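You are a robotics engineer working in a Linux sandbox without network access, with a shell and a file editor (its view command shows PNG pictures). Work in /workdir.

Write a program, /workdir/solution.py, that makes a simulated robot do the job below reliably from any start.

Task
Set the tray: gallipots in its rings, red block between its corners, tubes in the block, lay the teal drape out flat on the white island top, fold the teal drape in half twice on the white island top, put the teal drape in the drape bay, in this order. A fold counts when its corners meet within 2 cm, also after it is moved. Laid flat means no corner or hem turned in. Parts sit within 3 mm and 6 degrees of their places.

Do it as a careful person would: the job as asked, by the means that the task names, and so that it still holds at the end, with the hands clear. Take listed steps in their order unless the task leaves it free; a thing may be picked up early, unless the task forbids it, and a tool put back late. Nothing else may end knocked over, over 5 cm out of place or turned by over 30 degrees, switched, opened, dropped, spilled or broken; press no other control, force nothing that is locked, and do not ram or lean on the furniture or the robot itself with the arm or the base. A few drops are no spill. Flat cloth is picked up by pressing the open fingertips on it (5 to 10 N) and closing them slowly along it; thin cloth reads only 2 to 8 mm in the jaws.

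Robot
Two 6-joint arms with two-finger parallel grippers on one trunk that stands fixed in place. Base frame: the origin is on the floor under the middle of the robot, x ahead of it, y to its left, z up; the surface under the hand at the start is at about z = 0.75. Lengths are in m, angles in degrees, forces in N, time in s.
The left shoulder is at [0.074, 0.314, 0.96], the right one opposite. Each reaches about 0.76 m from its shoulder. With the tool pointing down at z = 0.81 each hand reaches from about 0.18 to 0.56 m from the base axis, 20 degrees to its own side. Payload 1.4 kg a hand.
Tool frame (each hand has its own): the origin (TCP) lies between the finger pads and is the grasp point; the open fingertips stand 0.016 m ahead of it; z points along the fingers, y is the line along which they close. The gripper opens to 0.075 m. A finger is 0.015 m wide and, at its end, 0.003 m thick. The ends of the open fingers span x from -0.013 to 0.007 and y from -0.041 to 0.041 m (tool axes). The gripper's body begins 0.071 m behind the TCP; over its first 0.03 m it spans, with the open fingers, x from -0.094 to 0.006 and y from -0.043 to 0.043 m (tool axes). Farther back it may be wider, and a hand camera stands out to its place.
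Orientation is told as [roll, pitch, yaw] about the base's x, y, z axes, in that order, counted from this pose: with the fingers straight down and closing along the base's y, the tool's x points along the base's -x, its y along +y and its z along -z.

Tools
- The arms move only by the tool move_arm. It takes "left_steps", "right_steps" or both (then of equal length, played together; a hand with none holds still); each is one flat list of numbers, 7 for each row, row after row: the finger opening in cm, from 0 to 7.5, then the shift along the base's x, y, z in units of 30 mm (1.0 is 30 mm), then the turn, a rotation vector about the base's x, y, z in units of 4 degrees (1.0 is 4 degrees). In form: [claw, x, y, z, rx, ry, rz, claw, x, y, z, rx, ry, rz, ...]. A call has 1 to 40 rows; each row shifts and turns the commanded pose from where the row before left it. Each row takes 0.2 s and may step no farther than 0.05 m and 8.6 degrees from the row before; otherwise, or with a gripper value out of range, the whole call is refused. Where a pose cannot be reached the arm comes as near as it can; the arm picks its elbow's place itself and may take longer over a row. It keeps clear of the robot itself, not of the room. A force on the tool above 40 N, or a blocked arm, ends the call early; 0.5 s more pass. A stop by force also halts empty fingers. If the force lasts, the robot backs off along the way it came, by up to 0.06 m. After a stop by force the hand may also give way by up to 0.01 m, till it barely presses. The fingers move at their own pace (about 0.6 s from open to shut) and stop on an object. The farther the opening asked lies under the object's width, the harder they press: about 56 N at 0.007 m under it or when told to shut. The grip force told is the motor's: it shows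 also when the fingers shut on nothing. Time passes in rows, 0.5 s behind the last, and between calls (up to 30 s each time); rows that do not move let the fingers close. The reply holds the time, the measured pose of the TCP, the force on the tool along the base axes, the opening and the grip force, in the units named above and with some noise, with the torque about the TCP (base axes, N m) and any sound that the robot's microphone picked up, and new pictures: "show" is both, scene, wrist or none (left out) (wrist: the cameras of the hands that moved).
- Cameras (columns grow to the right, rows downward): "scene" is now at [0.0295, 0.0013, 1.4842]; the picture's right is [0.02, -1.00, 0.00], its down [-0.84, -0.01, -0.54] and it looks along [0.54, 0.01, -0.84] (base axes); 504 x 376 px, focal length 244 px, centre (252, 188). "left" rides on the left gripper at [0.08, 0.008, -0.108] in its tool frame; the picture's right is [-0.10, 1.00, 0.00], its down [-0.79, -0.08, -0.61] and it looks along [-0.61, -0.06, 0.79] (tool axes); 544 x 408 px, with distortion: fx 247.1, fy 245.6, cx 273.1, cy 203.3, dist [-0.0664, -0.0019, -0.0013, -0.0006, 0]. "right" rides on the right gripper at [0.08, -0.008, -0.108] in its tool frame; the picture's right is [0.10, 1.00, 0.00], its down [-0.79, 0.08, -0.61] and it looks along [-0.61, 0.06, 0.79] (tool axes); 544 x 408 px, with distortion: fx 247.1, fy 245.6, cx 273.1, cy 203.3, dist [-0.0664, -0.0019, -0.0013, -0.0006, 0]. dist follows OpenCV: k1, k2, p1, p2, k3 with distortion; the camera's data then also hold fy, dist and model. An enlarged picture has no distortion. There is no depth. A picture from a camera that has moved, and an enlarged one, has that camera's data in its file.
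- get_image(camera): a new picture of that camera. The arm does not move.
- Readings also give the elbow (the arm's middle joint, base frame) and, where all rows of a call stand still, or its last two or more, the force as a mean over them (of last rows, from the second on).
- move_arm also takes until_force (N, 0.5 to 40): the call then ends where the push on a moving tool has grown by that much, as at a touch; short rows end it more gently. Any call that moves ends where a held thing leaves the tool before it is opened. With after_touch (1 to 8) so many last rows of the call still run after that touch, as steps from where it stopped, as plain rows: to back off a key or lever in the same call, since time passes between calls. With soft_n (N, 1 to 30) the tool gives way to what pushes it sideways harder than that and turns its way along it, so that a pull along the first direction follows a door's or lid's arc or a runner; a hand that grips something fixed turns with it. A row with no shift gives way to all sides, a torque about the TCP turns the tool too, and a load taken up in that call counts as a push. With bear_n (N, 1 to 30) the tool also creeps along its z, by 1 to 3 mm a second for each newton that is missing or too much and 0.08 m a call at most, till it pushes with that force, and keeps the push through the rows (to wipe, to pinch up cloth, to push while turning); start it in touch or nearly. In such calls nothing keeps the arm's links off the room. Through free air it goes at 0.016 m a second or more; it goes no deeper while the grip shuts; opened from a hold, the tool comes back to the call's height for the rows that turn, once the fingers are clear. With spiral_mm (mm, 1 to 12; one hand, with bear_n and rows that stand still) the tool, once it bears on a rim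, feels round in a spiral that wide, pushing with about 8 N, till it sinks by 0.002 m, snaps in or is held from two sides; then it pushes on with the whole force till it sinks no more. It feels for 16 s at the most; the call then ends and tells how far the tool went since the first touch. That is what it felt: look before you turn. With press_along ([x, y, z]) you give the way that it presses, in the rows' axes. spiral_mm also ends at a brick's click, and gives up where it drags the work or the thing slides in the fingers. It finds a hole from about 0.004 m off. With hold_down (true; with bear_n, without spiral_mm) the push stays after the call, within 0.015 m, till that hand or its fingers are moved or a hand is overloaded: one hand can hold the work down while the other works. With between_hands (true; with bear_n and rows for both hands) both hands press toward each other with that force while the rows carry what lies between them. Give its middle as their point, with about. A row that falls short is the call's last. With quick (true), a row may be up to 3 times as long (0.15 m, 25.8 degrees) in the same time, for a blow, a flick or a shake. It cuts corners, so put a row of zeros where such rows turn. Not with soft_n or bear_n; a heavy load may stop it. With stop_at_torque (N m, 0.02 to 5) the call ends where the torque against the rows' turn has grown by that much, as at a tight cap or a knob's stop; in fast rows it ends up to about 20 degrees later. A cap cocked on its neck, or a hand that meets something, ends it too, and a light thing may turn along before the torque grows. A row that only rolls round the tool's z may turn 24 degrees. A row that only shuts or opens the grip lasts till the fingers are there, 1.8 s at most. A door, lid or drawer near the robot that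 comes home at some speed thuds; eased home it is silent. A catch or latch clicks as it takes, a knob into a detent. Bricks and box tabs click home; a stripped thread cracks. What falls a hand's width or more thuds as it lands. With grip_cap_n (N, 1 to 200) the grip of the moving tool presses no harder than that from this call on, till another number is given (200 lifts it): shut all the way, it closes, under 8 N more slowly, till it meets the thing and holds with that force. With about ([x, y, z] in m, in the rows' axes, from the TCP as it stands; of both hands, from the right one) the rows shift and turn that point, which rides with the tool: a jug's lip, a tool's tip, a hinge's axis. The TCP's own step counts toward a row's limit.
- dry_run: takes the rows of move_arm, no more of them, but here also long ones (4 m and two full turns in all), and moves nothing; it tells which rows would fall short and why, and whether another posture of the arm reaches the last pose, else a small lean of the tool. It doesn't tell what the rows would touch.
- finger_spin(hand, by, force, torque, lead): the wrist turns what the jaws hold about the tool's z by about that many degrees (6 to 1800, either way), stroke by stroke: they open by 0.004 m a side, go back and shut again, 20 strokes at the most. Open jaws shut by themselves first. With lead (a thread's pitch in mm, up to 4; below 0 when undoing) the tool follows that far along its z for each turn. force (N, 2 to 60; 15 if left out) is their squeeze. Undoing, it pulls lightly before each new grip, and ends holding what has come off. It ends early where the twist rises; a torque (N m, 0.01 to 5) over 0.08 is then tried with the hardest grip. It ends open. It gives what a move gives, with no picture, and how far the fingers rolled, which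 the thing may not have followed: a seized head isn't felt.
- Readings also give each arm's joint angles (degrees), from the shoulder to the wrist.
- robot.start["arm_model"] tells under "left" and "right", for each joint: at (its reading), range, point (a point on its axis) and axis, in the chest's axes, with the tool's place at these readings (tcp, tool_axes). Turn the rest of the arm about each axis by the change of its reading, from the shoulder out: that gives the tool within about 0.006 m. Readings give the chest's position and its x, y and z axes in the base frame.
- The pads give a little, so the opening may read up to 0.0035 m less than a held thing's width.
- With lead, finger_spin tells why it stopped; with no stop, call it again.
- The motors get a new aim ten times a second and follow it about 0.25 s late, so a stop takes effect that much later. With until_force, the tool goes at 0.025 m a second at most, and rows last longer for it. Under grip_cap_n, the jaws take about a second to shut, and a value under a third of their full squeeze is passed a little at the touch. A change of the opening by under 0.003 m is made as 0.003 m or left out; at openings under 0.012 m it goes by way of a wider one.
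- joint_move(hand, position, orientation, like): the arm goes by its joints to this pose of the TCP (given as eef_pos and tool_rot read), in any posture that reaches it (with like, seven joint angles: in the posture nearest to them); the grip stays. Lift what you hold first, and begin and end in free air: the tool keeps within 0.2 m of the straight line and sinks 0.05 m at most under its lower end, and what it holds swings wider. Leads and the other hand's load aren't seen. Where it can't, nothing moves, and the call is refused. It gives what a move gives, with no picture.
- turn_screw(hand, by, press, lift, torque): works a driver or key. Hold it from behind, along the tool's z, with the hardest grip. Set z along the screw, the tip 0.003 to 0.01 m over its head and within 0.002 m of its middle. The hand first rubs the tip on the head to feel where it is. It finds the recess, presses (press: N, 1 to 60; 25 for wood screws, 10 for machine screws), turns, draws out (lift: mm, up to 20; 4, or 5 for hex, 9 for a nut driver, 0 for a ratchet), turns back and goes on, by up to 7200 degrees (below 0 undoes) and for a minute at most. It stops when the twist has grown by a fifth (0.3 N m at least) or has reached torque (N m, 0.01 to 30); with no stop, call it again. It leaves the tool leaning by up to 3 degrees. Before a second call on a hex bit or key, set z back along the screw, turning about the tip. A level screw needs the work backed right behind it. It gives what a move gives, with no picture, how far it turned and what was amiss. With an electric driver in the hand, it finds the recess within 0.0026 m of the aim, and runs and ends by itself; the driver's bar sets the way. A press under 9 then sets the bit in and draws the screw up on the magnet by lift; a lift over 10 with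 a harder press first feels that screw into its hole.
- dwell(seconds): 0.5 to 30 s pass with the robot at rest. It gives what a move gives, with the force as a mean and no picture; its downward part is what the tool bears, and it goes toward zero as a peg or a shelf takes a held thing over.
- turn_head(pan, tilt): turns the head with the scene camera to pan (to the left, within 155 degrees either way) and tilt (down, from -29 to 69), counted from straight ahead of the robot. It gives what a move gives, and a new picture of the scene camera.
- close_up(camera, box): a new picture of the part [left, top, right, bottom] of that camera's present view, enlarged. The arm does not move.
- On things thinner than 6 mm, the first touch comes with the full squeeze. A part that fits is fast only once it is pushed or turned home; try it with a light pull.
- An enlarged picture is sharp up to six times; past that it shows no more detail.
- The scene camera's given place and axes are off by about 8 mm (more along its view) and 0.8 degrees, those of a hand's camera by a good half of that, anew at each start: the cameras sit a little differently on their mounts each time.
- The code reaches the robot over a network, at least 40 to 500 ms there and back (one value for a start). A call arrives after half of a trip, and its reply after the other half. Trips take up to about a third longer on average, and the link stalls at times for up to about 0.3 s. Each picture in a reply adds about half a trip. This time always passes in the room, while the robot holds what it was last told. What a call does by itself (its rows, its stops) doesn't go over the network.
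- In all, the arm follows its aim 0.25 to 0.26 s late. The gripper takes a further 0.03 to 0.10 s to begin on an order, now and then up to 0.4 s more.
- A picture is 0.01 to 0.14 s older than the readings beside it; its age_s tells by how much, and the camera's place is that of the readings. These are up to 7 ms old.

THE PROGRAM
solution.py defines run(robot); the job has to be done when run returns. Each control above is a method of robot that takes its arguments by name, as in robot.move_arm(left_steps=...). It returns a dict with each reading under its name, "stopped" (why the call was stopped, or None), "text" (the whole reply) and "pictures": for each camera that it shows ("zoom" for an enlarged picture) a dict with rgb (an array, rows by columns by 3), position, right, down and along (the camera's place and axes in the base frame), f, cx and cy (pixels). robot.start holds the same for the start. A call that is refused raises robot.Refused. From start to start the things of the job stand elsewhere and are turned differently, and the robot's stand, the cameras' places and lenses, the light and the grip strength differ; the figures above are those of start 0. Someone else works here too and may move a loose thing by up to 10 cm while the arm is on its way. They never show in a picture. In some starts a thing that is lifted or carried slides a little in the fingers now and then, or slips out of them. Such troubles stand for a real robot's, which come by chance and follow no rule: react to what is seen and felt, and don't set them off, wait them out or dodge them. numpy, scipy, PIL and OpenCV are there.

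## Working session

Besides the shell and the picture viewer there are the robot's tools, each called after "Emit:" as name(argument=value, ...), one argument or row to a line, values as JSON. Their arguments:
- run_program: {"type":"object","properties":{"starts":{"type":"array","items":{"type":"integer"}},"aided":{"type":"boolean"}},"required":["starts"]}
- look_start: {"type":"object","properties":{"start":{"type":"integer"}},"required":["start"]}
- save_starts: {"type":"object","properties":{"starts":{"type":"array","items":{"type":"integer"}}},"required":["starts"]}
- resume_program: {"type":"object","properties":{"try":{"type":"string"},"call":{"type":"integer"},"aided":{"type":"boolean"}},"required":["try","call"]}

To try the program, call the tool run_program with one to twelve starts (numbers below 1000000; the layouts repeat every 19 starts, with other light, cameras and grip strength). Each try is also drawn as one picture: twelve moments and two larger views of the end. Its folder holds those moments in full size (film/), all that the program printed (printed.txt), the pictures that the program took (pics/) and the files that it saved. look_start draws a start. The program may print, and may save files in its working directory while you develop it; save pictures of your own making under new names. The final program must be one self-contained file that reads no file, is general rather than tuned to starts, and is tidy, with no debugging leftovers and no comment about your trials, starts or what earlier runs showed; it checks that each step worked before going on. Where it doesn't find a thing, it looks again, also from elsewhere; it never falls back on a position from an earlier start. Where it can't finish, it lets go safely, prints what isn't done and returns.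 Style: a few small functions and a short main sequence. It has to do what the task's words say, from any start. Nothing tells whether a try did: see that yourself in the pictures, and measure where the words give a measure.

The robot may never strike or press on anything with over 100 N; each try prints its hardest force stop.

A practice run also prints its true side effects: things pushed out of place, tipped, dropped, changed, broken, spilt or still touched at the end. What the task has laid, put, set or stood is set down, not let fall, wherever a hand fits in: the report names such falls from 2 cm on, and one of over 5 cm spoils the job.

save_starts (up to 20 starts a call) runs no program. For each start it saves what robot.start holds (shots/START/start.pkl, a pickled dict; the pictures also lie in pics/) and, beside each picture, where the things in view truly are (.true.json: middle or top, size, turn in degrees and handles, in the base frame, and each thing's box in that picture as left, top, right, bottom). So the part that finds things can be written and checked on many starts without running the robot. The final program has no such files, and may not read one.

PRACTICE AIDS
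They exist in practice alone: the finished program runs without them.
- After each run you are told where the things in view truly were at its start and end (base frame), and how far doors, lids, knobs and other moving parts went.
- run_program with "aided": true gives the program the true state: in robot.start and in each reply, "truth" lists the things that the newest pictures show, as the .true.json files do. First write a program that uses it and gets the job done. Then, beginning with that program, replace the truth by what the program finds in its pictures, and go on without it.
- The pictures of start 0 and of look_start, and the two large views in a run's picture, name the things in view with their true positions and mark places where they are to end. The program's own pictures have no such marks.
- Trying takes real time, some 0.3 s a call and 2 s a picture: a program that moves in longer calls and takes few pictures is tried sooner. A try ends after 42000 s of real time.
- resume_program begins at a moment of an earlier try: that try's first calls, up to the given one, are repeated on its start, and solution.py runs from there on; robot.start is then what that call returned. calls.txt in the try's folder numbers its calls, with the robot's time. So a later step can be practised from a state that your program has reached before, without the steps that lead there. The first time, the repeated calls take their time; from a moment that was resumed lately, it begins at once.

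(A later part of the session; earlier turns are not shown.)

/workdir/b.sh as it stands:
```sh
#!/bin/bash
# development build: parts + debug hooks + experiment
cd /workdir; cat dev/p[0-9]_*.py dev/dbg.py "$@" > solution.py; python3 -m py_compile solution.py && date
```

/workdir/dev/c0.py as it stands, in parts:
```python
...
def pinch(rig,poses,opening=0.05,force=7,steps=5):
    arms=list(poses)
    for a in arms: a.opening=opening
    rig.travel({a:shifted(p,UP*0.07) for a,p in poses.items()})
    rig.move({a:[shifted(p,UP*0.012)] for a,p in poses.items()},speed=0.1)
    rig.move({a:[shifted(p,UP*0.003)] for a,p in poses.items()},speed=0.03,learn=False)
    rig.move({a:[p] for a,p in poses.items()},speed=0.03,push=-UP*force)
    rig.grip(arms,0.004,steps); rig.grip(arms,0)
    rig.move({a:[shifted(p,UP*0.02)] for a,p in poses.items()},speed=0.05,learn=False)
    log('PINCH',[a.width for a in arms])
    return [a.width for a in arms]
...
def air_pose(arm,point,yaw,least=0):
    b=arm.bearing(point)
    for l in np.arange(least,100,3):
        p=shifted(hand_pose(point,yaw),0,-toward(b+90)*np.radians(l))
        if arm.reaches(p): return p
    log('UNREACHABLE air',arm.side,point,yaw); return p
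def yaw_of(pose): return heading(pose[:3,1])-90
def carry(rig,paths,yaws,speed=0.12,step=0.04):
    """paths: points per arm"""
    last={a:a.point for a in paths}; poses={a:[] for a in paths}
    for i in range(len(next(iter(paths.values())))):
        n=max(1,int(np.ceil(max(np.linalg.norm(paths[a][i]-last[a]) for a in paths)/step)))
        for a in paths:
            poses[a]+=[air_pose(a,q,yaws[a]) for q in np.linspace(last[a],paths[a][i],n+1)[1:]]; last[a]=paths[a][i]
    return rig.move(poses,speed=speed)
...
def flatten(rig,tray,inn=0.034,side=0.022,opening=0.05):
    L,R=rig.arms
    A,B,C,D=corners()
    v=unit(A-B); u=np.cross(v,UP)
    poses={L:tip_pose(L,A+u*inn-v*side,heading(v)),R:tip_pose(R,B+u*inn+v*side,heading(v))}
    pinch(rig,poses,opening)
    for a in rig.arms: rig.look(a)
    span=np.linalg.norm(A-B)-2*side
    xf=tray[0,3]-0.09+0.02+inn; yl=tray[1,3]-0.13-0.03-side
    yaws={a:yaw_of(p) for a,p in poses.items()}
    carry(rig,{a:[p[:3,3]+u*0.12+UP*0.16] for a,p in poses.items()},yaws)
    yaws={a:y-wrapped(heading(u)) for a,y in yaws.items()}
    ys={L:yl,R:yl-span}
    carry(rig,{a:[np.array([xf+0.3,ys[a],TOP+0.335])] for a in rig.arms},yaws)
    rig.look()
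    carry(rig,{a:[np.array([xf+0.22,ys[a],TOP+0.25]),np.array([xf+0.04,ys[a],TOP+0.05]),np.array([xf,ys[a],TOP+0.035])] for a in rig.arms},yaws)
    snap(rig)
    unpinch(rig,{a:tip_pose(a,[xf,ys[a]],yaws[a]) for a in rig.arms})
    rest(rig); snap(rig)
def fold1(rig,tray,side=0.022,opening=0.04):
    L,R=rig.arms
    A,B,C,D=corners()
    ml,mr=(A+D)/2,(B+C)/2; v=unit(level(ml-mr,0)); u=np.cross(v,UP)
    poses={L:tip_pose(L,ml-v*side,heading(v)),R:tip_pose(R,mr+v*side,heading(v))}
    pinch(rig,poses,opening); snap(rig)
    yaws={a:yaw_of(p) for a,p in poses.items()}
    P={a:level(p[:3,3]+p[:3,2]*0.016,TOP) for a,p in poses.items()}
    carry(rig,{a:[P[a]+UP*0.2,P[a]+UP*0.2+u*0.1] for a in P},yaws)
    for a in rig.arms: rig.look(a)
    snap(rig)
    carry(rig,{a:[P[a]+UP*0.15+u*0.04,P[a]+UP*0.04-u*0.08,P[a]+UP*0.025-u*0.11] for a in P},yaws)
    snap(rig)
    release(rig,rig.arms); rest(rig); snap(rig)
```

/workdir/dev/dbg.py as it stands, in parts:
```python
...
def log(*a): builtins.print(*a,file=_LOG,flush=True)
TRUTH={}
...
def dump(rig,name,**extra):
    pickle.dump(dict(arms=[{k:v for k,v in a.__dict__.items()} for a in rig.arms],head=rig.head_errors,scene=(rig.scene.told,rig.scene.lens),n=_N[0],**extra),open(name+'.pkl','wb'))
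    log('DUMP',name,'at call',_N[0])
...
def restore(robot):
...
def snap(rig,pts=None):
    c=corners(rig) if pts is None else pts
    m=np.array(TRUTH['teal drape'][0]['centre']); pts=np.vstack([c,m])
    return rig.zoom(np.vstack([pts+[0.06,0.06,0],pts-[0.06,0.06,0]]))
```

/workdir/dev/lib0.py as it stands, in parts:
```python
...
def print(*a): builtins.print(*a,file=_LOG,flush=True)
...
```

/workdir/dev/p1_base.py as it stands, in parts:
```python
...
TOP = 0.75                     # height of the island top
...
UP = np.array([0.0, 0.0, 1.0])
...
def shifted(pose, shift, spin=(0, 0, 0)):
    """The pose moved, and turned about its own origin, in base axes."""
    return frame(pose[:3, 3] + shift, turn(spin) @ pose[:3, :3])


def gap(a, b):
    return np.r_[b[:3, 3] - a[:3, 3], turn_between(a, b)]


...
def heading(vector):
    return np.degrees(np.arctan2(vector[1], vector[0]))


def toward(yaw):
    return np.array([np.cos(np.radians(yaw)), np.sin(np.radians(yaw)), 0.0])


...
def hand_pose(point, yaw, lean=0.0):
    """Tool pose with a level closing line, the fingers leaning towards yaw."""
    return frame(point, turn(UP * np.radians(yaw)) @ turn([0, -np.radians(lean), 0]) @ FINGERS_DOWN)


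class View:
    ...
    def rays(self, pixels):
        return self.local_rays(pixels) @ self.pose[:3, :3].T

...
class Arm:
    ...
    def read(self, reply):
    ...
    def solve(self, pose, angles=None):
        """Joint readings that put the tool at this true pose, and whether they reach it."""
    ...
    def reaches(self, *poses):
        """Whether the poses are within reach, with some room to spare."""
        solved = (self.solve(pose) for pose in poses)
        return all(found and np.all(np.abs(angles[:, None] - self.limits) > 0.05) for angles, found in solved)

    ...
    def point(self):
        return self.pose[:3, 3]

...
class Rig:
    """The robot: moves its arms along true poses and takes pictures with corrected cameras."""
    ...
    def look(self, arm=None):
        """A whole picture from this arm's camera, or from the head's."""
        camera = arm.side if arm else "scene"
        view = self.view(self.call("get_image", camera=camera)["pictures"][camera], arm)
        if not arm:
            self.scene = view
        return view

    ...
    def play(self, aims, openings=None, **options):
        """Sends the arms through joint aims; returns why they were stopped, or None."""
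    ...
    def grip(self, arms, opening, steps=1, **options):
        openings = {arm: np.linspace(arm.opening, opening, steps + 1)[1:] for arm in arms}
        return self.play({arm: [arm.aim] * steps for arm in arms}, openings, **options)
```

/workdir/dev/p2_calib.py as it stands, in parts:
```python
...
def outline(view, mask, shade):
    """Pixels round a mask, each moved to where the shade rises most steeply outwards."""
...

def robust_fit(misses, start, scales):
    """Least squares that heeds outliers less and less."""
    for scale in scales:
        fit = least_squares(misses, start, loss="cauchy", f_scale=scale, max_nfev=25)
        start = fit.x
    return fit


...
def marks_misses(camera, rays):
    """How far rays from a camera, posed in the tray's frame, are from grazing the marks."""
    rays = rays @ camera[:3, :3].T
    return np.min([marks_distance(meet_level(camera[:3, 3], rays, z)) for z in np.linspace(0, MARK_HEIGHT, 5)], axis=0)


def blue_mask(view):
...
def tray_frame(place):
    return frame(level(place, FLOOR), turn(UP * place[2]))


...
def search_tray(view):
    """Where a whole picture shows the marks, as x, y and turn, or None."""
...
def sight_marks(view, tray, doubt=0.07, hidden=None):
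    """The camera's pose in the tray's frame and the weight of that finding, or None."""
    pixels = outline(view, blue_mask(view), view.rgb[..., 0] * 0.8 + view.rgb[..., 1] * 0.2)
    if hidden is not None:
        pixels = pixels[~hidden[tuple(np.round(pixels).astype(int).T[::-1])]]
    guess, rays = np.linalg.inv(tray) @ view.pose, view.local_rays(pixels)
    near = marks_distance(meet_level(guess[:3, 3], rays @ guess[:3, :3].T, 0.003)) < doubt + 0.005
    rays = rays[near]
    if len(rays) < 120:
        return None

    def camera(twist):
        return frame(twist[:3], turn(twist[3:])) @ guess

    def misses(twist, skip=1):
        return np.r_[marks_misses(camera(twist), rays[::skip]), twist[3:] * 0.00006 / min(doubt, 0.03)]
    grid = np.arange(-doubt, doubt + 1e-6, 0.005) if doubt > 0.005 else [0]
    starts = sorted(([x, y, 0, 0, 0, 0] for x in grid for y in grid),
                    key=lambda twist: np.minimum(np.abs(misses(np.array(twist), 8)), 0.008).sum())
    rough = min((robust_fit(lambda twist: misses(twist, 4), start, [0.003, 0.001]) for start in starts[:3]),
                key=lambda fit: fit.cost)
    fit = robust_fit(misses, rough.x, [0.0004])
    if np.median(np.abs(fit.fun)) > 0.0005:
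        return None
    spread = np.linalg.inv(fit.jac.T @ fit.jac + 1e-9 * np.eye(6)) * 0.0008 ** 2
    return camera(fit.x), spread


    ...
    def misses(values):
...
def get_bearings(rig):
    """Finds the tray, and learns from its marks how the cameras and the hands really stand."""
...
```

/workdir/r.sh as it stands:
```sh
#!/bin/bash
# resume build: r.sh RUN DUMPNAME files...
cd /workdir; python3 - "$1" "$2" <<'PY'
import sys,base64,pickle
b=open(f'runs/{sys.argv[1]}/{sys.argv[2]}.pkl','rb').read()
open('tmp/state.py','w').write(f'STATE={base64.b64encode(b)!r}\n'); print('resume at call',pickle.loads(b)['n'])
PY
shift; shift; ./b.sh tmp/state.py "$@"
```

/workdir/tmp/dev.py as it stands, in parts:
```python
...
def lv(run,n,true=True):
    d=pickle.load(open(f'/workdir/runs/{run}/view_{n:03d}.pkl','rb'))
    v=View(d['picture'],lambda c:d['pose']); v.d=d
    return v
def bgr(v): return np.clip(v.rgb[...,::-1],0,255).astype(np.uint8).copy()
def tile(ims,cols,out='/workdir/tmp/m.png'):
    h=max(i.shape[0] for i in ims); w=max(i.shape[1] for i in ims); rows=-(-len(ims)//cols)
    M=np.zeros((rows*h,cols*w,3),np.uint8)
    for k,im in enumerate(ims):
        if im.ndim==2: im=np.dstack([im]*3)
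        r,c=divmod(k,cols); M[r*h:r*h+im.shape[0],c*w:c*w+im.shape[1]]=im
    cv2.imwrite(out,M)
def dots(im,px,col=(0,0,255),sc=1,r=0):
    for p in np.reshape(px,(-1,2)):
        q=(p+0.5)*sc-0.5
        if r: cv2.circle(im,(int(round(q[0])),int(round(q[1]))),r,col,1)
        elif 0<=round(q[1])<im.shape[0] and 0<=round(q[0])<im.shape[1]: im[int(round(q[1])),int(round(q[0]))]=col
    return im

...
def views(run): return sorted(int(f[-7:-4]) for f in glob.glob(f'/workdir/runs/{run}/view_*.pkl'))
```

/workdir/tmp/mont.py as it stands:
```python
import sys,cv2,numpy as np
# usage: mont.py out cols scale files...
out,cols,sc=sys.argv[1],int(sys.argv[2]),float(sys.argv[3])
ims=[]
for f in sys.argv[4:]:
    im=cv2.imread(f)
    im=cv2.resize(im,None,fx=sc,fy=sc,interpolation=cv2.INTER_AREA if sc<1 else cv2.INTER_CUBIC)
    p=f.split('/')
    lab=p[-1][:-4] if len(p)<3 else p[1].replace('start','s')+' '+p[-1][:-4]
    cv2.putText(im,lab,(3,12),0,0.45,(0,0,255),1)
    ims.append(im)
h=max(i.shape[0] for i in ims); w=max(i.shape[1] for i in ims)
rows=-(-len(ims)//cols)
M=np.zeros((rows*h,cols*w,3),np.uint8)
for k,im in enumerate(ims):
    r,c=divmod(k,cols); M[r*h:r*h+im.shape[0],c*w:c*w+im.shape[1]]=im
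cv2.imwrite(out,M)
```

View /workdir/tmp/m2.png

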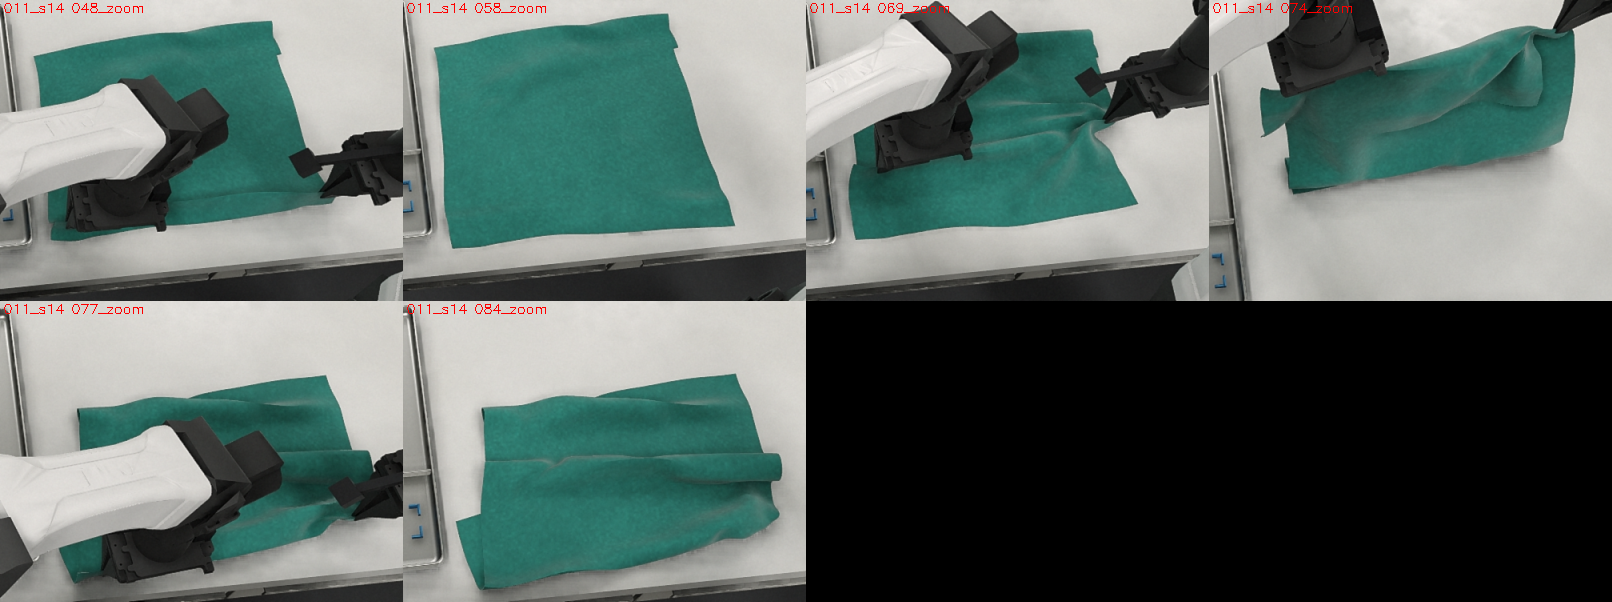

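```bash
cd /workdir && sed -n '/^DUMP cal/,/^DUMP flat/p' runs/011_start14/log.txt | cut -c1-280 | grep -v DRAPE; cat > tmp/t1.py <<'EOF'
exec(open('/workdir/tmp/dev.py').read())
run='011_start3'; ims=[]
for n in (16,20):
    v=lv(run,n); im=bgr(v); dots(im,outline(v,blue_mask(v),v.rgb[...,0]*.8+v.rgb[...,1]*.2)); ims.append(im); print(v.rgb[100:110,100:110].mean((0,1)))
run='011_start14'
ns=[n for n in views(run) if n>23]; print(ns)
for n in ns[1:5]: ims.append(bgr(lv(run,n)))
tile(ims,3)
EOF
python3 tmp/t1.py
```

```text
DUMP cal at call 23
#24 move_arm t=56.5 | l n=32 at [ 0.294  -0.2163  0.8433] err [-0.8 -0.5  7.8][-0.  -0.6 -0.4  0.7 -0.4 -0.1] F[ 1.2 -0.7 -0.1] w=0.0499 g=0.0 | r n=32 at [ 0.3113 -0.5301  0.8366] err [-0.4  0.1 -0.4][-0.2  0.2 -0.2  0.2 -0.3 -0.2] F[-2.6  3.2  1.7] w=0.0499 g=0.1 
#25 move_arm t=58.1 | l n=4 at [ 0.2939 -0.2172  0.7797] err [-0.9 -1.4  2.1][ 0.1  0.3 -1.   0.7 -0.1  0.2] F[0.1 2.2 1.1] w=0.0499 g=0.1 | r n=4 at [ 0.3116 -0.5308  0.7797] err [-0.2 -0.6  0.7][-0.1  0.  -0.2  0.3  0.  -0.1] F[ 0.5 -0.3  1.4] w=0.0499 g=0.1 
#26 move_arm t=59.3 | l n=2 at [ 0.2969 -0.2185  0.7726] err [ 2.  -2.8  4.2][-0.  -0.3 -0.2 -0.3  0.1  0. ] F[ 3.3 -7.7  1.8] w=0.0499 g=0.1 | r n=2 at [ 0.3122 -0.5294  0.7692] err [ 0.4  0.8 -0.8][ 0.1  0.2 -0.1  0.1 -0.  -0. ] F[-0.7  0.4  1.6] w=0.0499 g=0.1 
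#27 move_arm t=60.5 | l n=2 at [ 0.2954 -0.2182  0.769 ] err [ 0.6 -2.5  3.6][ 0.  -0.5  0.5 -0.8 -0.1  0. ] F[-4.9  8.   9.8] w=0.0499 g=0.0 | r n=2 at [ 0.308  -0.5293  0.763 ] err [-3.7  0.9 -4.1][-0.2  0.7  0.   0.2  0.3  0.2] F[ 0.4 -0.5  8.1] w=0.0499 g=0.0 
#28 move_arm t=63.5 | l n=5 at [ 0.2985 -0.2238  0.7739] err [ 3.5 -8.   8.8][-0.  -0.7  0.1 -1.7 -0.1  0.1] F[-0.3 -0.7  0.4] w=0.0035 g=0.5 | r n=5 at [ 0.3067 -0.5265  0.7644] err [-5.   3.7 -2.7][-0.2  0.5  0.2  0.9  0.1  0.2] F[0.  0.3 0.3] w=0.0042 g=0.1  stopped in row 5 (
#29 move_arm t=64.7 | l n=1 at [ 0.2977 -0.2231  0.7732] err [ 2.8 -7.3  8. ][ 0.  -0.7  0.1 -1.5 -0.   0.1] F[-0.8  2.3 -0.5] w=0.0022 g=52.5 | r n=1 at [ 0.3074 -0.527   0.7642] err [-4.3  3.2 -2.9][-0.1  0.5  0.1  0.7  0.2  0.2] F[ 0.3 -0.7  1. ] w=0.0022 g=51.8 
#30 move_arm t=66.1 | l n=3 at [ 0.2932 -0.2126  0.7796] err [-1.5  3.  -6.2][ 0.   0.1  1.1 -0.5 -0.1 -0.1] F[ 1.1 -2.3 -0.3] w=0.0022 g=52.2 | r n=3 at [ 0.311  -0.5292  0.7838] err [-0.7  1.  -3.2][ 0.   0.4  0.2 -0.4  0.  -0. ] F[-0.7 -0.2 -3.8] w=0.0022 g=52.3 
PINCH [0.0022, 0.0022]
#31 get_image t=None {'camera': 'left'} taken
#32 get_image t=None {'camera': 'right'} taken
#33 move_arm t=70.2 | l n=10 at [ 0.4132 -0.203   0.9197] err [-1.1  5.9 -6.1][-0.2 -1.7  4.2 -1.5  0.   0.2] F[-6.5 10.5 -1.4] w=0.0022 g=52.7 | r n=10 at [ 0.4314 -0.5234  0.9253] err [-0.1  0.3 -1.7][ 0.  -0.   0.4 -0.3  0.  -0. ] F[-3.7  3.7 -2.5] w=0.0022 g=51.5 
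#34 move_arm t=74.8 | l n=14 at [ 0.5551 -0.0957  1.0681] err [ -3.1   1.1 -17.2][ 0.3 -0.4  3.1 -0.6  0.6  0.3] F[ 9.4 -8.4  4.7] w=0.0022 g=52.5 | r n=14 at [ 0.5566 -0.4058  1.0824] err [-1.9 -0.2 -2.5][-0.  -1.   2.3 -1.   0.1 -0.1] F[-4.9  1.7 -3.5] w=0.0022 g=52.3 
#35 get_image t=None {'camera': 'scene'} taken
#36 move_arm t=81.2 | l n=23 at [ 0.2583 -0.0951  0.7776] err [-0.3  2.  -7.5][ 0.   0.6  0.6 -0.9  0.3  0.3] F[ 4.1 -9.2 -0.8] w=0.0022 g=52.0 | r n=23 at [ 0.2586 -0.4065  0.783 ] err [ 0.  -0.9 -2. ][ 0.1  0.1  0.4 -0.9  0.4  0.2] F[ 3.  -1.1 -1.6] w=0.0022 g=51.6 
#37 get_image t=None {'camera': 'scene'} taken
#38 close_up t=None {'camera': 'scene', 'box': [250, 154, 405, 269]}
#39 move_arm t=83.3 | l n=2 at [ 0.2586 -0.0954  0.774 ] err [0.1 1.7 2.9][ 0.  -0.3 -0.1  0.7  0.3  0. ] F[-1.1  1.9  3.5] w=0.0022 g=52.4 | r n=2 at [ 0.2575 -0.4057  0.7683] err [-1.1 -0.1 -2.8][-0.3  0.6  0.2 -0.6 -0.2 -0.4] F[ 0.8 -0.5  1.1] w=0.0022 g=51.5 
#40 move_arm t=84.5 | l n=2 at [ 0.2581 -0.0955  0.7726] err [-0.5  1.7  5.5][ 0.1 -0.5 -0.3  1.2  0.2 -0.1] F[-0.3  2.1  8.7] w=0.0022 g=52.0 | r n=2 at [ 0.2553 -0.4038  0.7628] err [-3.2  1.8 -4.3][ 0.   0.8  0.5 -0.6  0.2  0. ] F[-2.4 -0.5  7.2] w=0.0022 g=51.6 
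#41 move_arm t=96.2 | l n=5 at [ 0.2574 -0.0946  0.7675] err [-1.2  2.5  0.4][ 0.   0.2 -0.3  1.   0.1 -0.3] F[-1.8  1.9  8.2] w=0.0544 g=0.0 | r n=5 at [ 0.2578 -0.4044  0.7635] err [-0.8  1.2 -3.6][-0.1  0.9  0.2 -0.6 -0.2  0.4] F[-0.3  0.6  5.9] w=0.055 g=0.1 
#42 move_arm t=98.0 | l n=5 at [ 0.2571 -0.0923  0.8097] err [-1.4  4.8 -7.6][-0.1  0.9  0.3  0.3 -0.2 -0.2] F[-0.7 -1.1 -2.7] w=0.0544 g=0.0 | r n=5 at [ 0.2617 -0.4068  0.8176] err [ 3.1 -1.2  0.6][ 0.1  0.4 -0.6 -0.  -0.3 -0.3] F[ 0.5  0.3 -2.6] w=0.055 g=0.0 
#43 move_arm t=99.2 | l n=2 at [ 0.2559 -0.0892  0.8634] err [-1.1  3.1 -6.8][-0.   0.7  0.4  0.1 -0.   0.1] F[-0.9  2.  -1.7] w=0.0544 g=0.0 | r n=2 at [ 0.2629 -0.4077  0.8705] err [ 1.2 -0.9  0.5][ 0.   0.2 -0.3  0.  -0.  -0.1] F[ 0.8  0.9 -2.8] w=0.055 g=0.1 
#44 move_arm t=105.3 | l n=26 at [0.1678 0.5334 0.9376] err [-2.2  3.5 -2.6][-0.4  1.  -0.4 -0.   0.5 -0.5] F[2.2 1.9 0.7] w=0.0544 g=0.0 | r n=26 at [ 0.1694 -0.5314  0.9385] err [-0.6 -1.4 -1.5][-0.2  0.8 -0.5  0.3  0.1 -0.1] F[ 0.1  2.2 -2. ] w=0.055 g=0.0 
#45 get_image t=None {'camera': 'scene'} taken
#46 close_up t=None {'camera': 'scene', 'box': [251, 156, 408, 273]}
DUMP flat at call 46
[175.3981 175.9152 178.0388]
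[133.695  133.564  135.2547]
[31, 32, 35, 37, 38, 45, 46, 54, 55, 57, 58, 59, 60, 62, 63, 68, 69]
```

View /workdir/tmp/m.png

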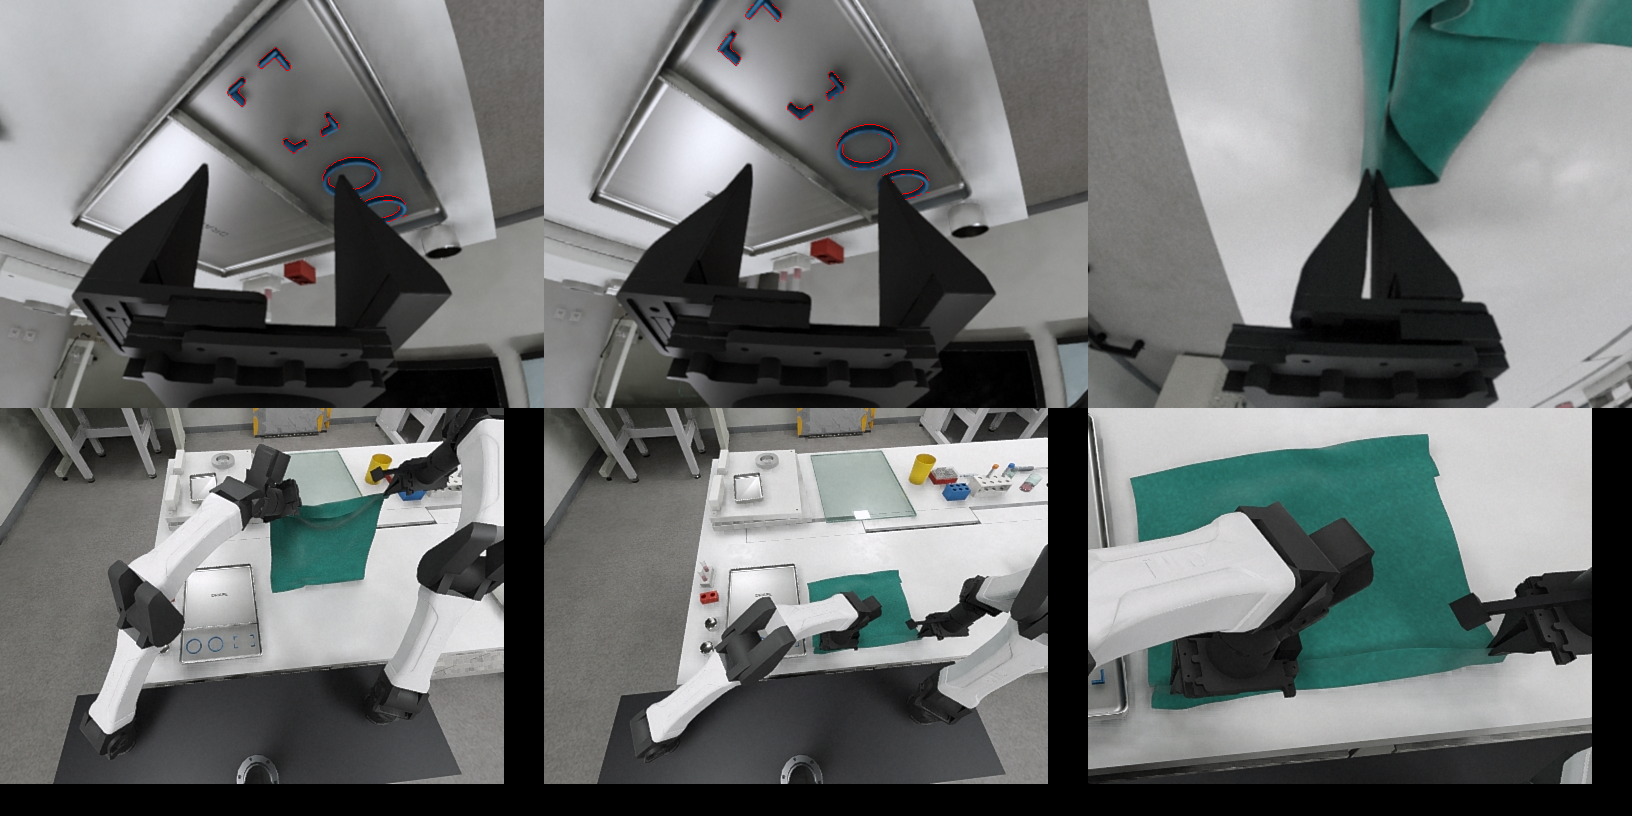

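```bash
cd /workdir && grep -o "stopped in row.*" runs/011_start14/log.txt | cut -c1-400; python3 - <<'EOF'
s=open('dev/p2_calib.py').read()
old=s[s.index("    grid = np.arange(-doubt, doubt + 1e-6, 0.005)"):s.index("    fit = robust_fit(misses, rough.x, [0.0004])")]
new='''    grid, starts = np.arange(-doubt, doubt + 1e-6, 0.005) if doubt > 0.005 else [0], []
    for start in sorted((np.array([x, y, 0, 0, 0, 0]) for x in grid for y in grid),
                        key=lambda twist: np.minimum(np.abs(misses(twist, 8)), 0.008).sum()):
        if len(starts) < 5 and all(np.linalg.norm(start - other) > 0.012 for other in starts):
            starts.append(start)
    rough = min((robust_fit(lambda twist: misses(twist, 4), start, [0.004, 0.001]) for start in starts),
                key=lambda fit: fit.cost)
'''
s=s.replace(old,new)
open('dev/p2_calib.py','w').write(s)
EOF
cat > tmp/t1.py <<'EOF'
exec(open('/workdir/tmp/dev.py').read())
run='011_start3'
sc=lv(run,2); place=search_tray(sc); print(place); tray=tray_frame(place)
rf=robust_fit
def robust_fit(m,s,sc):
    f=rf(m,s,sc); print('   ',np.round(s[:2],3),f.x.round(3),round(f.cost*1e6,1),round(np.median(np.abs(f.fun))*1000,2)); return f
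for n in (16,18,20,24):
    v=lv(run,n)
    s=sight_marks(v,tray)
    print(n,v.d['side'],None if s is None else gap(np.linalg.inv(tray)@v.pose,s[0]))
EOF
time python3 tmp/t1.py
```

```text
stopped in row 5 (left hand): the held thing left the tool; the commanded pose is now the measured one
stopped in row 5 (right hand): the held thing left the tool; the commanded pose is now the measured one
[0.344 0.216 0.   ]
    [-0.01  -0.045] [ 0.002 -0.027 -0.019  0.104  0.036  0.037] 42.7 0.75
    [-0.01   0.015] [ 0.     0.026 -0.012  0.019 -0.09   0.034] 105.7 1.18
    [ 0.    -0.035] [ 0.003 -0.028 -0.018  0.102 -0.008  0.033] 43.7 0.83
    [-0.005  0.07 ] [ 0.071  0.191 -0.061  0.188 -0.464  0.194] 36.1 0.67
    [-0.01  0.03] [-0.003  0.025 -0.009 -0.076 -0.002  0.007] 106.2 1.12
    [0.071 0.191] [ 0.075  0.197 -0.061  0.227 -0.434  0.175] 52.0 0.66
16 right None
    [-0.005 -0.05 ] [-0.005 -0.022 -0.024  0.082  0.019  0.007] 68.1 0.93
    [-0.005  0.01 ] [-0.005  0.016  0.002 -0.157  0.06   0.018] 112.9 1.27
    [-0.005 -0.065] [-0.005 -0.034 -0.019 -0.041  0.028  0.006] 22.3 0.46
    [-0.005 -0.035] [-0.004 -0.017 -0.026  0.124  0.035  0.017] 60.5 0.76
    [-0.005  0.025] [-0.005  0.016  0.003 -0.159  0.068  0.018] 112.9 1.25
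    [-0.005 -0.034] [-0.006 -0.035 -0.018 -0.047  0.053  0.01 ] 38.2 0.44
18 right [ 0.0049 -0.0272 -0.0103 -0.0474  0.0535  0.01  ]
    [-0.005 -0.045] [ 0.002 -0.039 -0.016 -0.015  0.015  0.022] 36.8 0.7
    [-0.01   0.015] [-0.009  0.024  0.001 -0.376 -0.073 -0.231] 120.2 1.68
    [-0.01 -0.06] [ 0.002 -0.04  -0.015 -0.034  0.031 -0.003] 40.3 0.76
    [-0.005  0.065] [ 0.095  0.106 -0.055 -0.117 -0.547 -0.06 ] 66.1 1.05
    [0.    0.025] [-0.009  0.024  0.    -0.373 -0.076 -0.23 ] 120.2 1.61
    [ 0.002 -0.039] [ 0.001 -0.039 -0.015 -0.02   0.03   0.021] 57.5 0.66
20 right None
    [-0.01 -0.05] [-0.005 -0.038 -0.019 -0.032  0.024  0.013] 25.7 0.63
    [-0.01   0.015] [-0.024 -0.064 -0.06  -1.621  0.492 -0.195] 81.5 1.38
    [-0.015 -0.065] [-0.005 -0.04  -0.016 -0.061 -0.01   0.007] 23.2 0.51
    [-0.01  0.  ] [-0.04  -0.12  -0.068 -1.786  0.542 -0.203] 54.1 1.09
    [-0.02 -0.04] [-0.005 -0.038 -0.018 -0.044  0.012  0.006] 23.3 0.49
    [-0.005 -0.04 ] [-0.006 -0.041 -0.015 -0.078  0.05   0.008] 25.3 0.28
24 right [ 0.006  -0.0239 -0.001  -0.0783  0.0502  0.0083]
real	0m3.647s
user	0m3.725s
sys	0m0.089s
```

```bash
cd /workdir && python3 - <<'EOF'
s=open('dev/p2_calib.py').read()
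old=s[s.index("    def misses(twist, skip=1):"):s.index("    if np.median(np.abs(fit.fun)) > 0.0005:")]
new='''    def misses(twist, skip=1, inside=-1.0):
        leaning = twist[2:] * [3, 1, 1, 1] * 0.0002 / min(doubt, 0.03)
        return np.r_[np.maximum(marks_misses(camera(twist), rays[::skip]), inside), leaning]
    grid, starts = np.arange(-doubt, doubt + 1e-6, 0.005) if doubt > 0.005 else [0], []
    for start in sorted((np.array([x, y, 0, 0, 0, 0]) for x in grid for y in grid),
                        key=lambda twist: np.minimum(misses(twist, 8, 0), 0.008).sum()):
        if len(starts) < 4 and all(np.linalg.norm(start - other) > 0.012 for other in starts):
            starts.append(start)
    sizes = [0.002] * 3 + [0.02] * 3
    rough = min((robust_fit(lambda twist: misses(twist, 4, 0), start, sizes, [0.004, 0.001]) for start in starts),
                key=lambda fit: fit.cost)
    fit = robust_fit(misses, rough.x, sizes, [0.001, 0.0004])
'''
s=s.replace(old,new)
s=s.replace('''def robust_fit(misses, start, scales):''','''def robust_fit(misses, start, sizes, scales):''')
s=s.replace('''f_scale=scale, max_nfev=25)''','''f_scale=scale, x_scale=sizes, max_nfev=30)''')
open('dev/p2_calib.py','w').write(s)
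EOF
cat > tmp/t1.py <<'EOF'
exec(open('/workdir/tmp/dev.py').read())
import time
for run in ('011_start3','010_start10','011_start14'):
  sc=lv(run,2); place=search_tray(sc); tray=tray_frame(place)
  for n in views(run)[2:13]:
    v=lv(run,n)
    if n>3 and not v.d['side']: continue
    t=time.time(); s=sight_marks(v,tray,0.07 if n>3 else 0.015)
    print(n,v.d['side'],None if s is None else gap(np.linalg.inv(tray)@v.pose,s[0]),round(time.time()-t,1))
EOF
time python3 tmp/t1.py
```

```text
3 None [-0.0128 -0.0021  0.0123 -0.002  -0.0069 -0.0034] 0.2
5 left [ 0.0156 -0.0032  0.0015  0.0252  0.0864 -0.077 ] 0.7
7 left [ 0.0114  0.0009  0.0062  0.01    0.0918 -0.0822] 0.6
9 left [-0.0031  0.0045  0.0032  0.0278  0.1045 -0.0798] 0.5
11 left [ 0.0067  0.0037  0.0001  0.0604  0.0897 -0.0754] 0.5
14 right [ 0.0094 -0.0265 -0.003  -0.0921  0.0676 -0.0051] 0.6
16 right None 0.7
18 right [ 0.0051 -0.0272 -0.0103 -0.0474  0.0544  0.0101] 0.6
20 right [ 0.0099 -0.0287 -0.0044 -0.0797  0.0547  0.008 ] 0.6
22 right [ 0.0094 -0.0262 -0.0032 -0.0914  0.0607  0.0027] 0.5
24 right [ 0.006  -0.0239 -0.001  -0.0784  0.0502  0.0083] 0.6
3 None [ 0.0111 -0.006   0.0034  0.0026  0.0121  0.0134] 0.2
5 left [ 0.0168  0.0076 -0.0041  0.0002  0.0199  0.0308] 0.6
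7 left [ 0.0141 -0.0032 -0.002   0.0133  0.001   0.0275] 0.7
9 left [ 0.0173 -0.0058 -0.0055  0.0063  0.0009  0.0302] 0.6
11 left [ 0.0157 -0.002  -0.0063  0.008   0.0119  0.0321] 0.6
14 right [ 0.0216 -0.0181  0.0033 -0.0499  0.0327  0.0614] 0.6
16 right [ 0.0241 -0.0142  0.0102 -0.0263  0.0459  0.0759] 0.5
18 right [ 0.037  -0.0226  0.0021 -0.0523  0.0091  0.0615] 0.6
20 right [ 0.0304 -0.027  -0.0006 -0.0776  0.0146  0.0618] 0.5
3 None [ 0.0112 -0.0122 -0.0016  0.0134  0.011   0.0096] 0.2
5 left [ 0.0141 -0.0072  0.0056  0.0769 -0.0035  0.0114] 0.7
7 left [ 0.011  -0.0096  0.004   0.068  -0.0027 -0.0016] 0.7
9 left [ 0.0073 -0.008  -0.0042  0.0694 -0.0043  0.0088] 0.6
11 left [ 0.011  -0.0047 -0.0021  0.0704  0.0036  0.0235] 0.6
14 right [ 0.0133 -0.0183 -0.0056 -0.0014  0.0071 -0.081 ] 0.6
16 right [ 0.0107 -0.0147 -0.0063 -0.0202  0.003  -0.0816] 0.6
18 right None 0.6
20 right [ 0.0115 -0.0175 -0.0029  0.0026  0.0326 -0.069 ] 0.6
real	0m17.533s
user	0m17.548s
sys	0m0.143s
```

```bash
cd /workdir && python3 - <<'EOF'
s=open('dev/c0.py').read()
s=s.replace("""    rig.grip(arms,0.004,steps); rig.grip(arms,0)
""","""    ops=np.r_[np.linspace(opening,0.012,steps)[1:],0]
    if rig.play({a:[a.aim]*len(ops) for a in arms},{a:ops for a in arms}): rig.grip(arms,0)
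""")
s=s.replace("""    for l in np.arange(least,100,3):
        p=shifted(hand_pose(point,yaw),0,-toward(b+90)*np.radians(l))
        if arm.reaches(p): return p
""","""    most=40+max(0,point[2]-TOP-0.03)*400
    for l in np.arange(least,100,3):
        p=shifted(hand_pose(point,yaw),0,-toward(b+90)*np.radians(l))
        if arm.reaches(p) and (l>most or l>75 or arm.solve(p)[0][2]>np.radians(48)): return p
""")
s=s.replace("""    carry(rig,{a:[p[:3,3]+u*0.12+UP*0.16] for a,p in poses.items()},yaws)
""","""    carry(rig,{a:[p[:3,3]+u*0.1+UP*0.16,p[:3,3]+u*0.12+UP*0.37] for a,p in poses.items()},yaws)
""")
s=s.replace("np.array([xf+0.3,ys[a],TOP+0.335])","np.array([xf+0.35,ys[a],TOP+0.375])")
s=s.replace("""    rig.look()
    carry(rig,{a:[np.array([xf+0.22,ys[a],TOP+0.25]),""","""    snap(rig)
    carry(rig,{a:[np.array([xf+0.35,ys[a],TOP+0.35]),np.array([xf+0.23,ys[a],TOP+0.27]),""")
s=s.replace("P[a]+UP*0.2,P[a]+UP*0.2+u*0.1]","P[a]+UP*0.21,P[a]+UP*0.21+u*0.1]")
s=s.replace("[P[a]+UP*0.15+u*0.04,P[a]+UP*0.04-u*0.08,P[a]+UP*0.025-u*0.11]","[P[a]+UP*0.19+u*0.1,P[a]+UP*0.14+u*0.01,P[a]+UP*0.04-u*0.09,P[a]+UP*0.025-u*0.12]")
s+='''
def begin(robot):
    if robot.start['time']>1:
        rig,st=restore(robot); return rig,st['tray']
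    rig=Rig(robot); tray=get_bearings(rig)
    log('tray',tray[:3,3],heading(tray[:3,0]),TRUTH['transfer tray'][0]['centre'],rig.head_errors)
    rig.look(); dump(rig,'cal',tray=tray); return rig,tray
'''
open('dev/c0.py','w').write(s)
EOF
cat > dev/e8.py <<'EOF'
def run(robot):
    rig,tray=begin(robot)
    flatten(rig,tray); dump(rig,'flat',tray=tray)
    fold1(rig,tray); dump(rig,'fold1',tray=tray)
EOF
./r.sh 011_start14 cal dev/c0.py dev/e8.py
```

```text
resume at call 23
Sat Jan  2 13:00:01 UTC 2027
```

Emit:
resume_program(
  try="011_start14",
  call=23,
  aided=true,
)

```text
start 14: the program ran to its end; ended at 150 s after 46 calls; force stops 0; side effects: none; picture: runs/012_start14/film.png
truly, at the start (base frame, m): steel gallipot middle [0.297, 0.261, 0.765], turned -72.0 degrees; steel gallipot middle [0.381, 0.255, 0.765], turned 105.0 degrees; red tube block middle [0.491, 0.275, 0.764], turned -83.0 degrees; flushing tube middle [0.564, 0.294, 0.794], turned -93.0 degrees; flushing tube middle [0.608, 0.292, 0.794], turned -93.0 degrees; teal drape middle [0.379, -0.332, 0.756], its own corners [[0.26, -0.202, 0.751], [0.279, -0.554, 0.751], [0.473, -0.445, 0.751], [0.458, -0.109, 0.751]], 47% lying open; white island top top [0.475, -0.265, 0.75], turned -90.0 degrees; drape bay top [0.486, 0.08, 0.754], turned -90.0 degrees; transfer tray middle [0.428, 0.08, 0.76], turned -90.0 degrees; island labels drawer middle [0.36, 0.015, 0.617], slid to 0.0 (shut 0.0, open 0.361); white tube stand middle [0.586, 0.293, 0.763], turned -93.0 degrees
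truly, at the end (base frame, m): steel gallipot middle [0.297, 0.261, 0.765], turned -72.0 degrees; steel gallipot middle [0.381, 0.255, 0.765], turned 105.0 degrees; red tube block middle [0.491, 0.275, 0.764], turned -83.0 degrees; flushing tube middle [0.564, 0.294, 0.794], turned -93.0 degrees; flushing tube middle [0.608, 0.292, 0.794], turned -93.0 degrees; teal drape middle [0.405, -0.251, 0.753], its own corners [[0.502, -0.07, 0.751], [0.496, -0.425, 0.751], [0.502, -0.429, 0.752], [0.503, -0.075, 0.753]], 51% lying open; white island top top [0.475, -0.265, 0.75], turned -90.0 degrees; drape bay top [0.486, 0.08, 0.754], turned -90.0 degrees; island denuding drawer middle [0.36, -0.595, 0.617], slid to 0.0 (shut 0.0, open 0.361)
truly, parts that move: island labels drawer slides from 0 (shut) to 361 (open) mm: 0 at the start, 0 to 0 on the way, 0 at the end; island denuding drawer slides from 0 (shut) to 361 (open) mm: 0 at the start, 0 to 0 on the way, 0 at the end; island tissue drawer slides from 0 (shut) to 361 (open) mm: 0 at the start, 0 to 0 on the way, 0 at the end; island blocks drawer slides from 0 (shut) to 361 (open) mm: 0 at the start, 0 to 0 on the way, 0 at the end; island fourth cable flap turns from 0 (shut) to 95 (open) degrees: -0 at the start, -0 to -0 on the way, -0 at the end; island third cable flap turns from 0 (shut) to 95 (open) degrees: -0 at the start, -0 to -0 on the way, -0 at the end
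```

Emit:
run_program(
  starts=[3],
  aided=true,
)

```text
start 3: the program crashed; ended at 124 s after 45 calls; force stops 0; side effects: none; picture: runs/013_start3/film.png
truly, at the start (base frame, m): steel gallipot middle [0.314, 0.423, 0.765], turned 122.0 degrees; steel gallipot middle [0.399, 0.449, 0.765], turned -63.0 degrees; red tube block middle [0.531, 0.421, 0.764], turned -99.0 degrees; flushing tube middle [0.629, 0.447, 0.794], turned -86.0 degrees; flushing tube middle [0.673, 0.45, 0.794], turned -86.0 degrees; teal drape middle [0.429, -0.178, 0.756], its own corners [[0.363, -0.015, 0.751], [0.259, -0.352, 0.751], [0.479, -0.318, 0.751], [0.58, 0.004, 0.751]], 47% lying open; white island top top [0.525, -0.115, 0.75], turned -90.0 degrees; drape bay top [0.536, 0.23, 0.754], turned -90.0 degrees; transfer tray middle [0.478, 0.23, 0.76], turned -90.0 degrees; island labels drawer middle [0.41, 0.165, 0.617], slid to 0.0 (shut 0.0, open 0.361)
truly, at the end (base frame, m): steel gallipot middle [0.314, 0.423, 0.765], turned 122.0 degrees; steel gallipot middle [0.399, 0.449, 0.765], turned -63.0 degrees; red tube block middle [0.531, 0.421, 0.764], turned -99.0 degrees; flushing tube middle [0.629, 0.447, 0.794], turned -86.0 degrees; flushing tube middle [0.673, 0.45, 0.794], turned -86.0 degrees; teal drape middle [0.524, 0.01, 0.765], its own corners [[0.358, 0.07, 0.751], [0.56, 0.041, 0.751], [0.561, -0.133, 0.751], [0.642, 0.019, 0.753]], 30% lying open; white island top top [0.525, -0.115, 0.75], turned -90.0 degrees; drape bay top [0.536, 0.23, 0.754], turned -90.0 degrees; yellow carry incubator lid middle [0.379, -0.855, 0.913], turned to -0.0 degrees (shut 0.0, open 95.0); yellow carry incubator middle [0.39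, -0.855, 0.838], turned 90.0 degrees; island denuding drawer middle [0.41, -0.445, 0.617], slid to 0.0 (shut 0.0, open 0.361); transfer tray middle [0.478, 0.23, 0.76], turned -90.0 degrees
truly, parts that move: island labels drawer slides from 0 (shut) to 361 (open) mm: 0 at the start, 0 to 0 on the way, 0 at the end; yellow carry incubator lid turns from 0 (shut) to 95 (open) degrees: -0 at the start, -0 to -0 on the way, -0 at the end; island denuding drawer slides from 0 (shut) to 361 (open) mm: 0 at the start, 0 to 0 on the way, 0 at the end; island tissue drawer slides from 0 (shut) to 361 (open) mm: 0 at the start, 0 to 0 on the way, 0 at the end; island blocks drawer slides from 0 (shut) to 361 (open) mm: 0 at the start, 0 to 0 on the way, 0 at the end; island fourth cable flap turns from 0 (shut) to 95 (open) degrees: -0 at the start, -0 to -0 on the way, -0 at the end
Traceback (most recent call last):
  File "solution.py", line 759, in run
    fold1(rig,tray); dump(rig,'fold1',tray=tray)
    ~~~~~^^^^^^^^^^
  File "solution.py", line 740, in fold1
    pinch(rig,poses,opening); snap(rig)
    ~~~~~^^^^^^^^^^^^^^^^^^^
  File "solution.py", line 679, in pinch
    rig.travel({a:shifted(p,UP*0.07) for a,p in poses.items()})
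    ~~~~~~~~~~^^^^^^^^^^^^^^^^^^^^^^^^^^^^^^^^^^^^^^^^^^^^^^^^^
  File "solution.py", line 341, in travel
    raise Failed("a place is out of reach")
<run_path>.Failed: a place is out of reach
```

```bash
cd /workdir; cat > tmp/g.sh <<'EOF'
#!/bin/bash
cd /workdir; for r in "$@"; do echo "== $r"; grep -E "^(tray|DRAPE|PINCH|UNREACH|DUMP|NOTE)|reach|stopped|left the" runs/$r/log.txt | sed -E 's/ \| .* (stopped in|left hand out|right hand out)/ \1/' | uniq | cut -c1-220; done
EOF
chmod +x tmp/g.sh; tmp/g.sh 012_start14 013_start3; python3 tmp/mont.py tmp/m.png 5 0.65 $(ls runs/012_start14/pics/*zoom.png) $(ls runs/013_start3/pics/*zoom.png | tail -n +2)
```

```text
== 012_start14
DRAPE [[260, -202, 751], [279, -554, 751], [473, -445, 751], [458, -109, 751]] {'top_z': 0.772, 'lies_open': 0.47}
PINCH [0.0026, 0.0029]
DRAPE [[631, -112, 1090], [624, -432, 1110], [631, -451, 771], [636, -99, 762]] {'top_z': 1.135, 'lies_open': 0.14}
DRAPE [[250, -76, 757], [261, -427, 757], [624, -437, 751], [631, -80, 752]] {'top_z': 0.788, 'lies_open': 0.93}
DRAPE [[232, -75, 751], [222, -424, 751], [627, -436, 751], [634, -81, 752]] {'top_z': 0.759, 'lies_open': 0.99}
DUMP flat at call 47
DRAPE [[232, -75, 751], [222, -424, 751], [627, -436, 751], [634, -81, 752]] {'top_z': 0.759, 'lies_open': 0.99}
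PINCH [0.0022, 0.0022]
DRAPE [[264, -65, 751], [241, -417, 751], [610, -434, 751], [617, -78, 752]] {'top_z': 0.788, 'lies_open': 0.89}
DRAPE [[526, -84, 760], [527, -436, 757], [543, -441, 764], [558, -94, 766]] {'top_z': 0.963, 'lies_open': 0.09}
DRAPE [[502, -70, 751], [496, -425, 751], [502, -429, 752], [503, -75, 753]] {'top_z': 0.778, 'lies_open': 0.5}
DRAPE [[502, -70, 751], [496, -425, 751], [502, -429, 752], [503, -75, 753]] {'top_z': 0.778, 'lies_open': 0.51}
DUMP fold1 at call 69
== 013_start3
tray [0.3344 0.228  0.754 ] -1.0563378750755916 [0.478, 0.23, 0.76] [-0.0077  0.0098 -0.021  -0.0021  0.0054  0.0168]
DUMP cal at call 22
DRAPE [[363, -15, 751], [259, -352, 751], [479, -318, 751], [580, 4, 751]] {'top_z': 0.772, 'lies_open': 0.47}
PINCH [0.0027, 0.0]
DRAPE [[693, 33, 1089], [610, 79, 824], [598, -140, 751], [773, -5, 796]] {'top_z': 1.129, 'lies_open': 0.14}
DRAPE [[338, 64, 752], [559, 38, 751], [561, -133, 751], [642, 17, 754]] {'top_z': 0.802, 'lies_open': 0.3}
DRAPE [[358, 70, 751], [560, 41, 751], [561, -133, 751], [642, 19, 753]] {'top_z': 0.802, 'lies_open': 0.3}
DUMP flat at call 45
DRAPE [[358, 70, 751], [560, 41, 751], [561, -133, 751], [642, 19, 753]] {'top_z': 0.802, 'lies_open': 0.3}
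UNREACHABLE right [ 0.5483 -0.0277  0.765 ] -56.23694425934477
```

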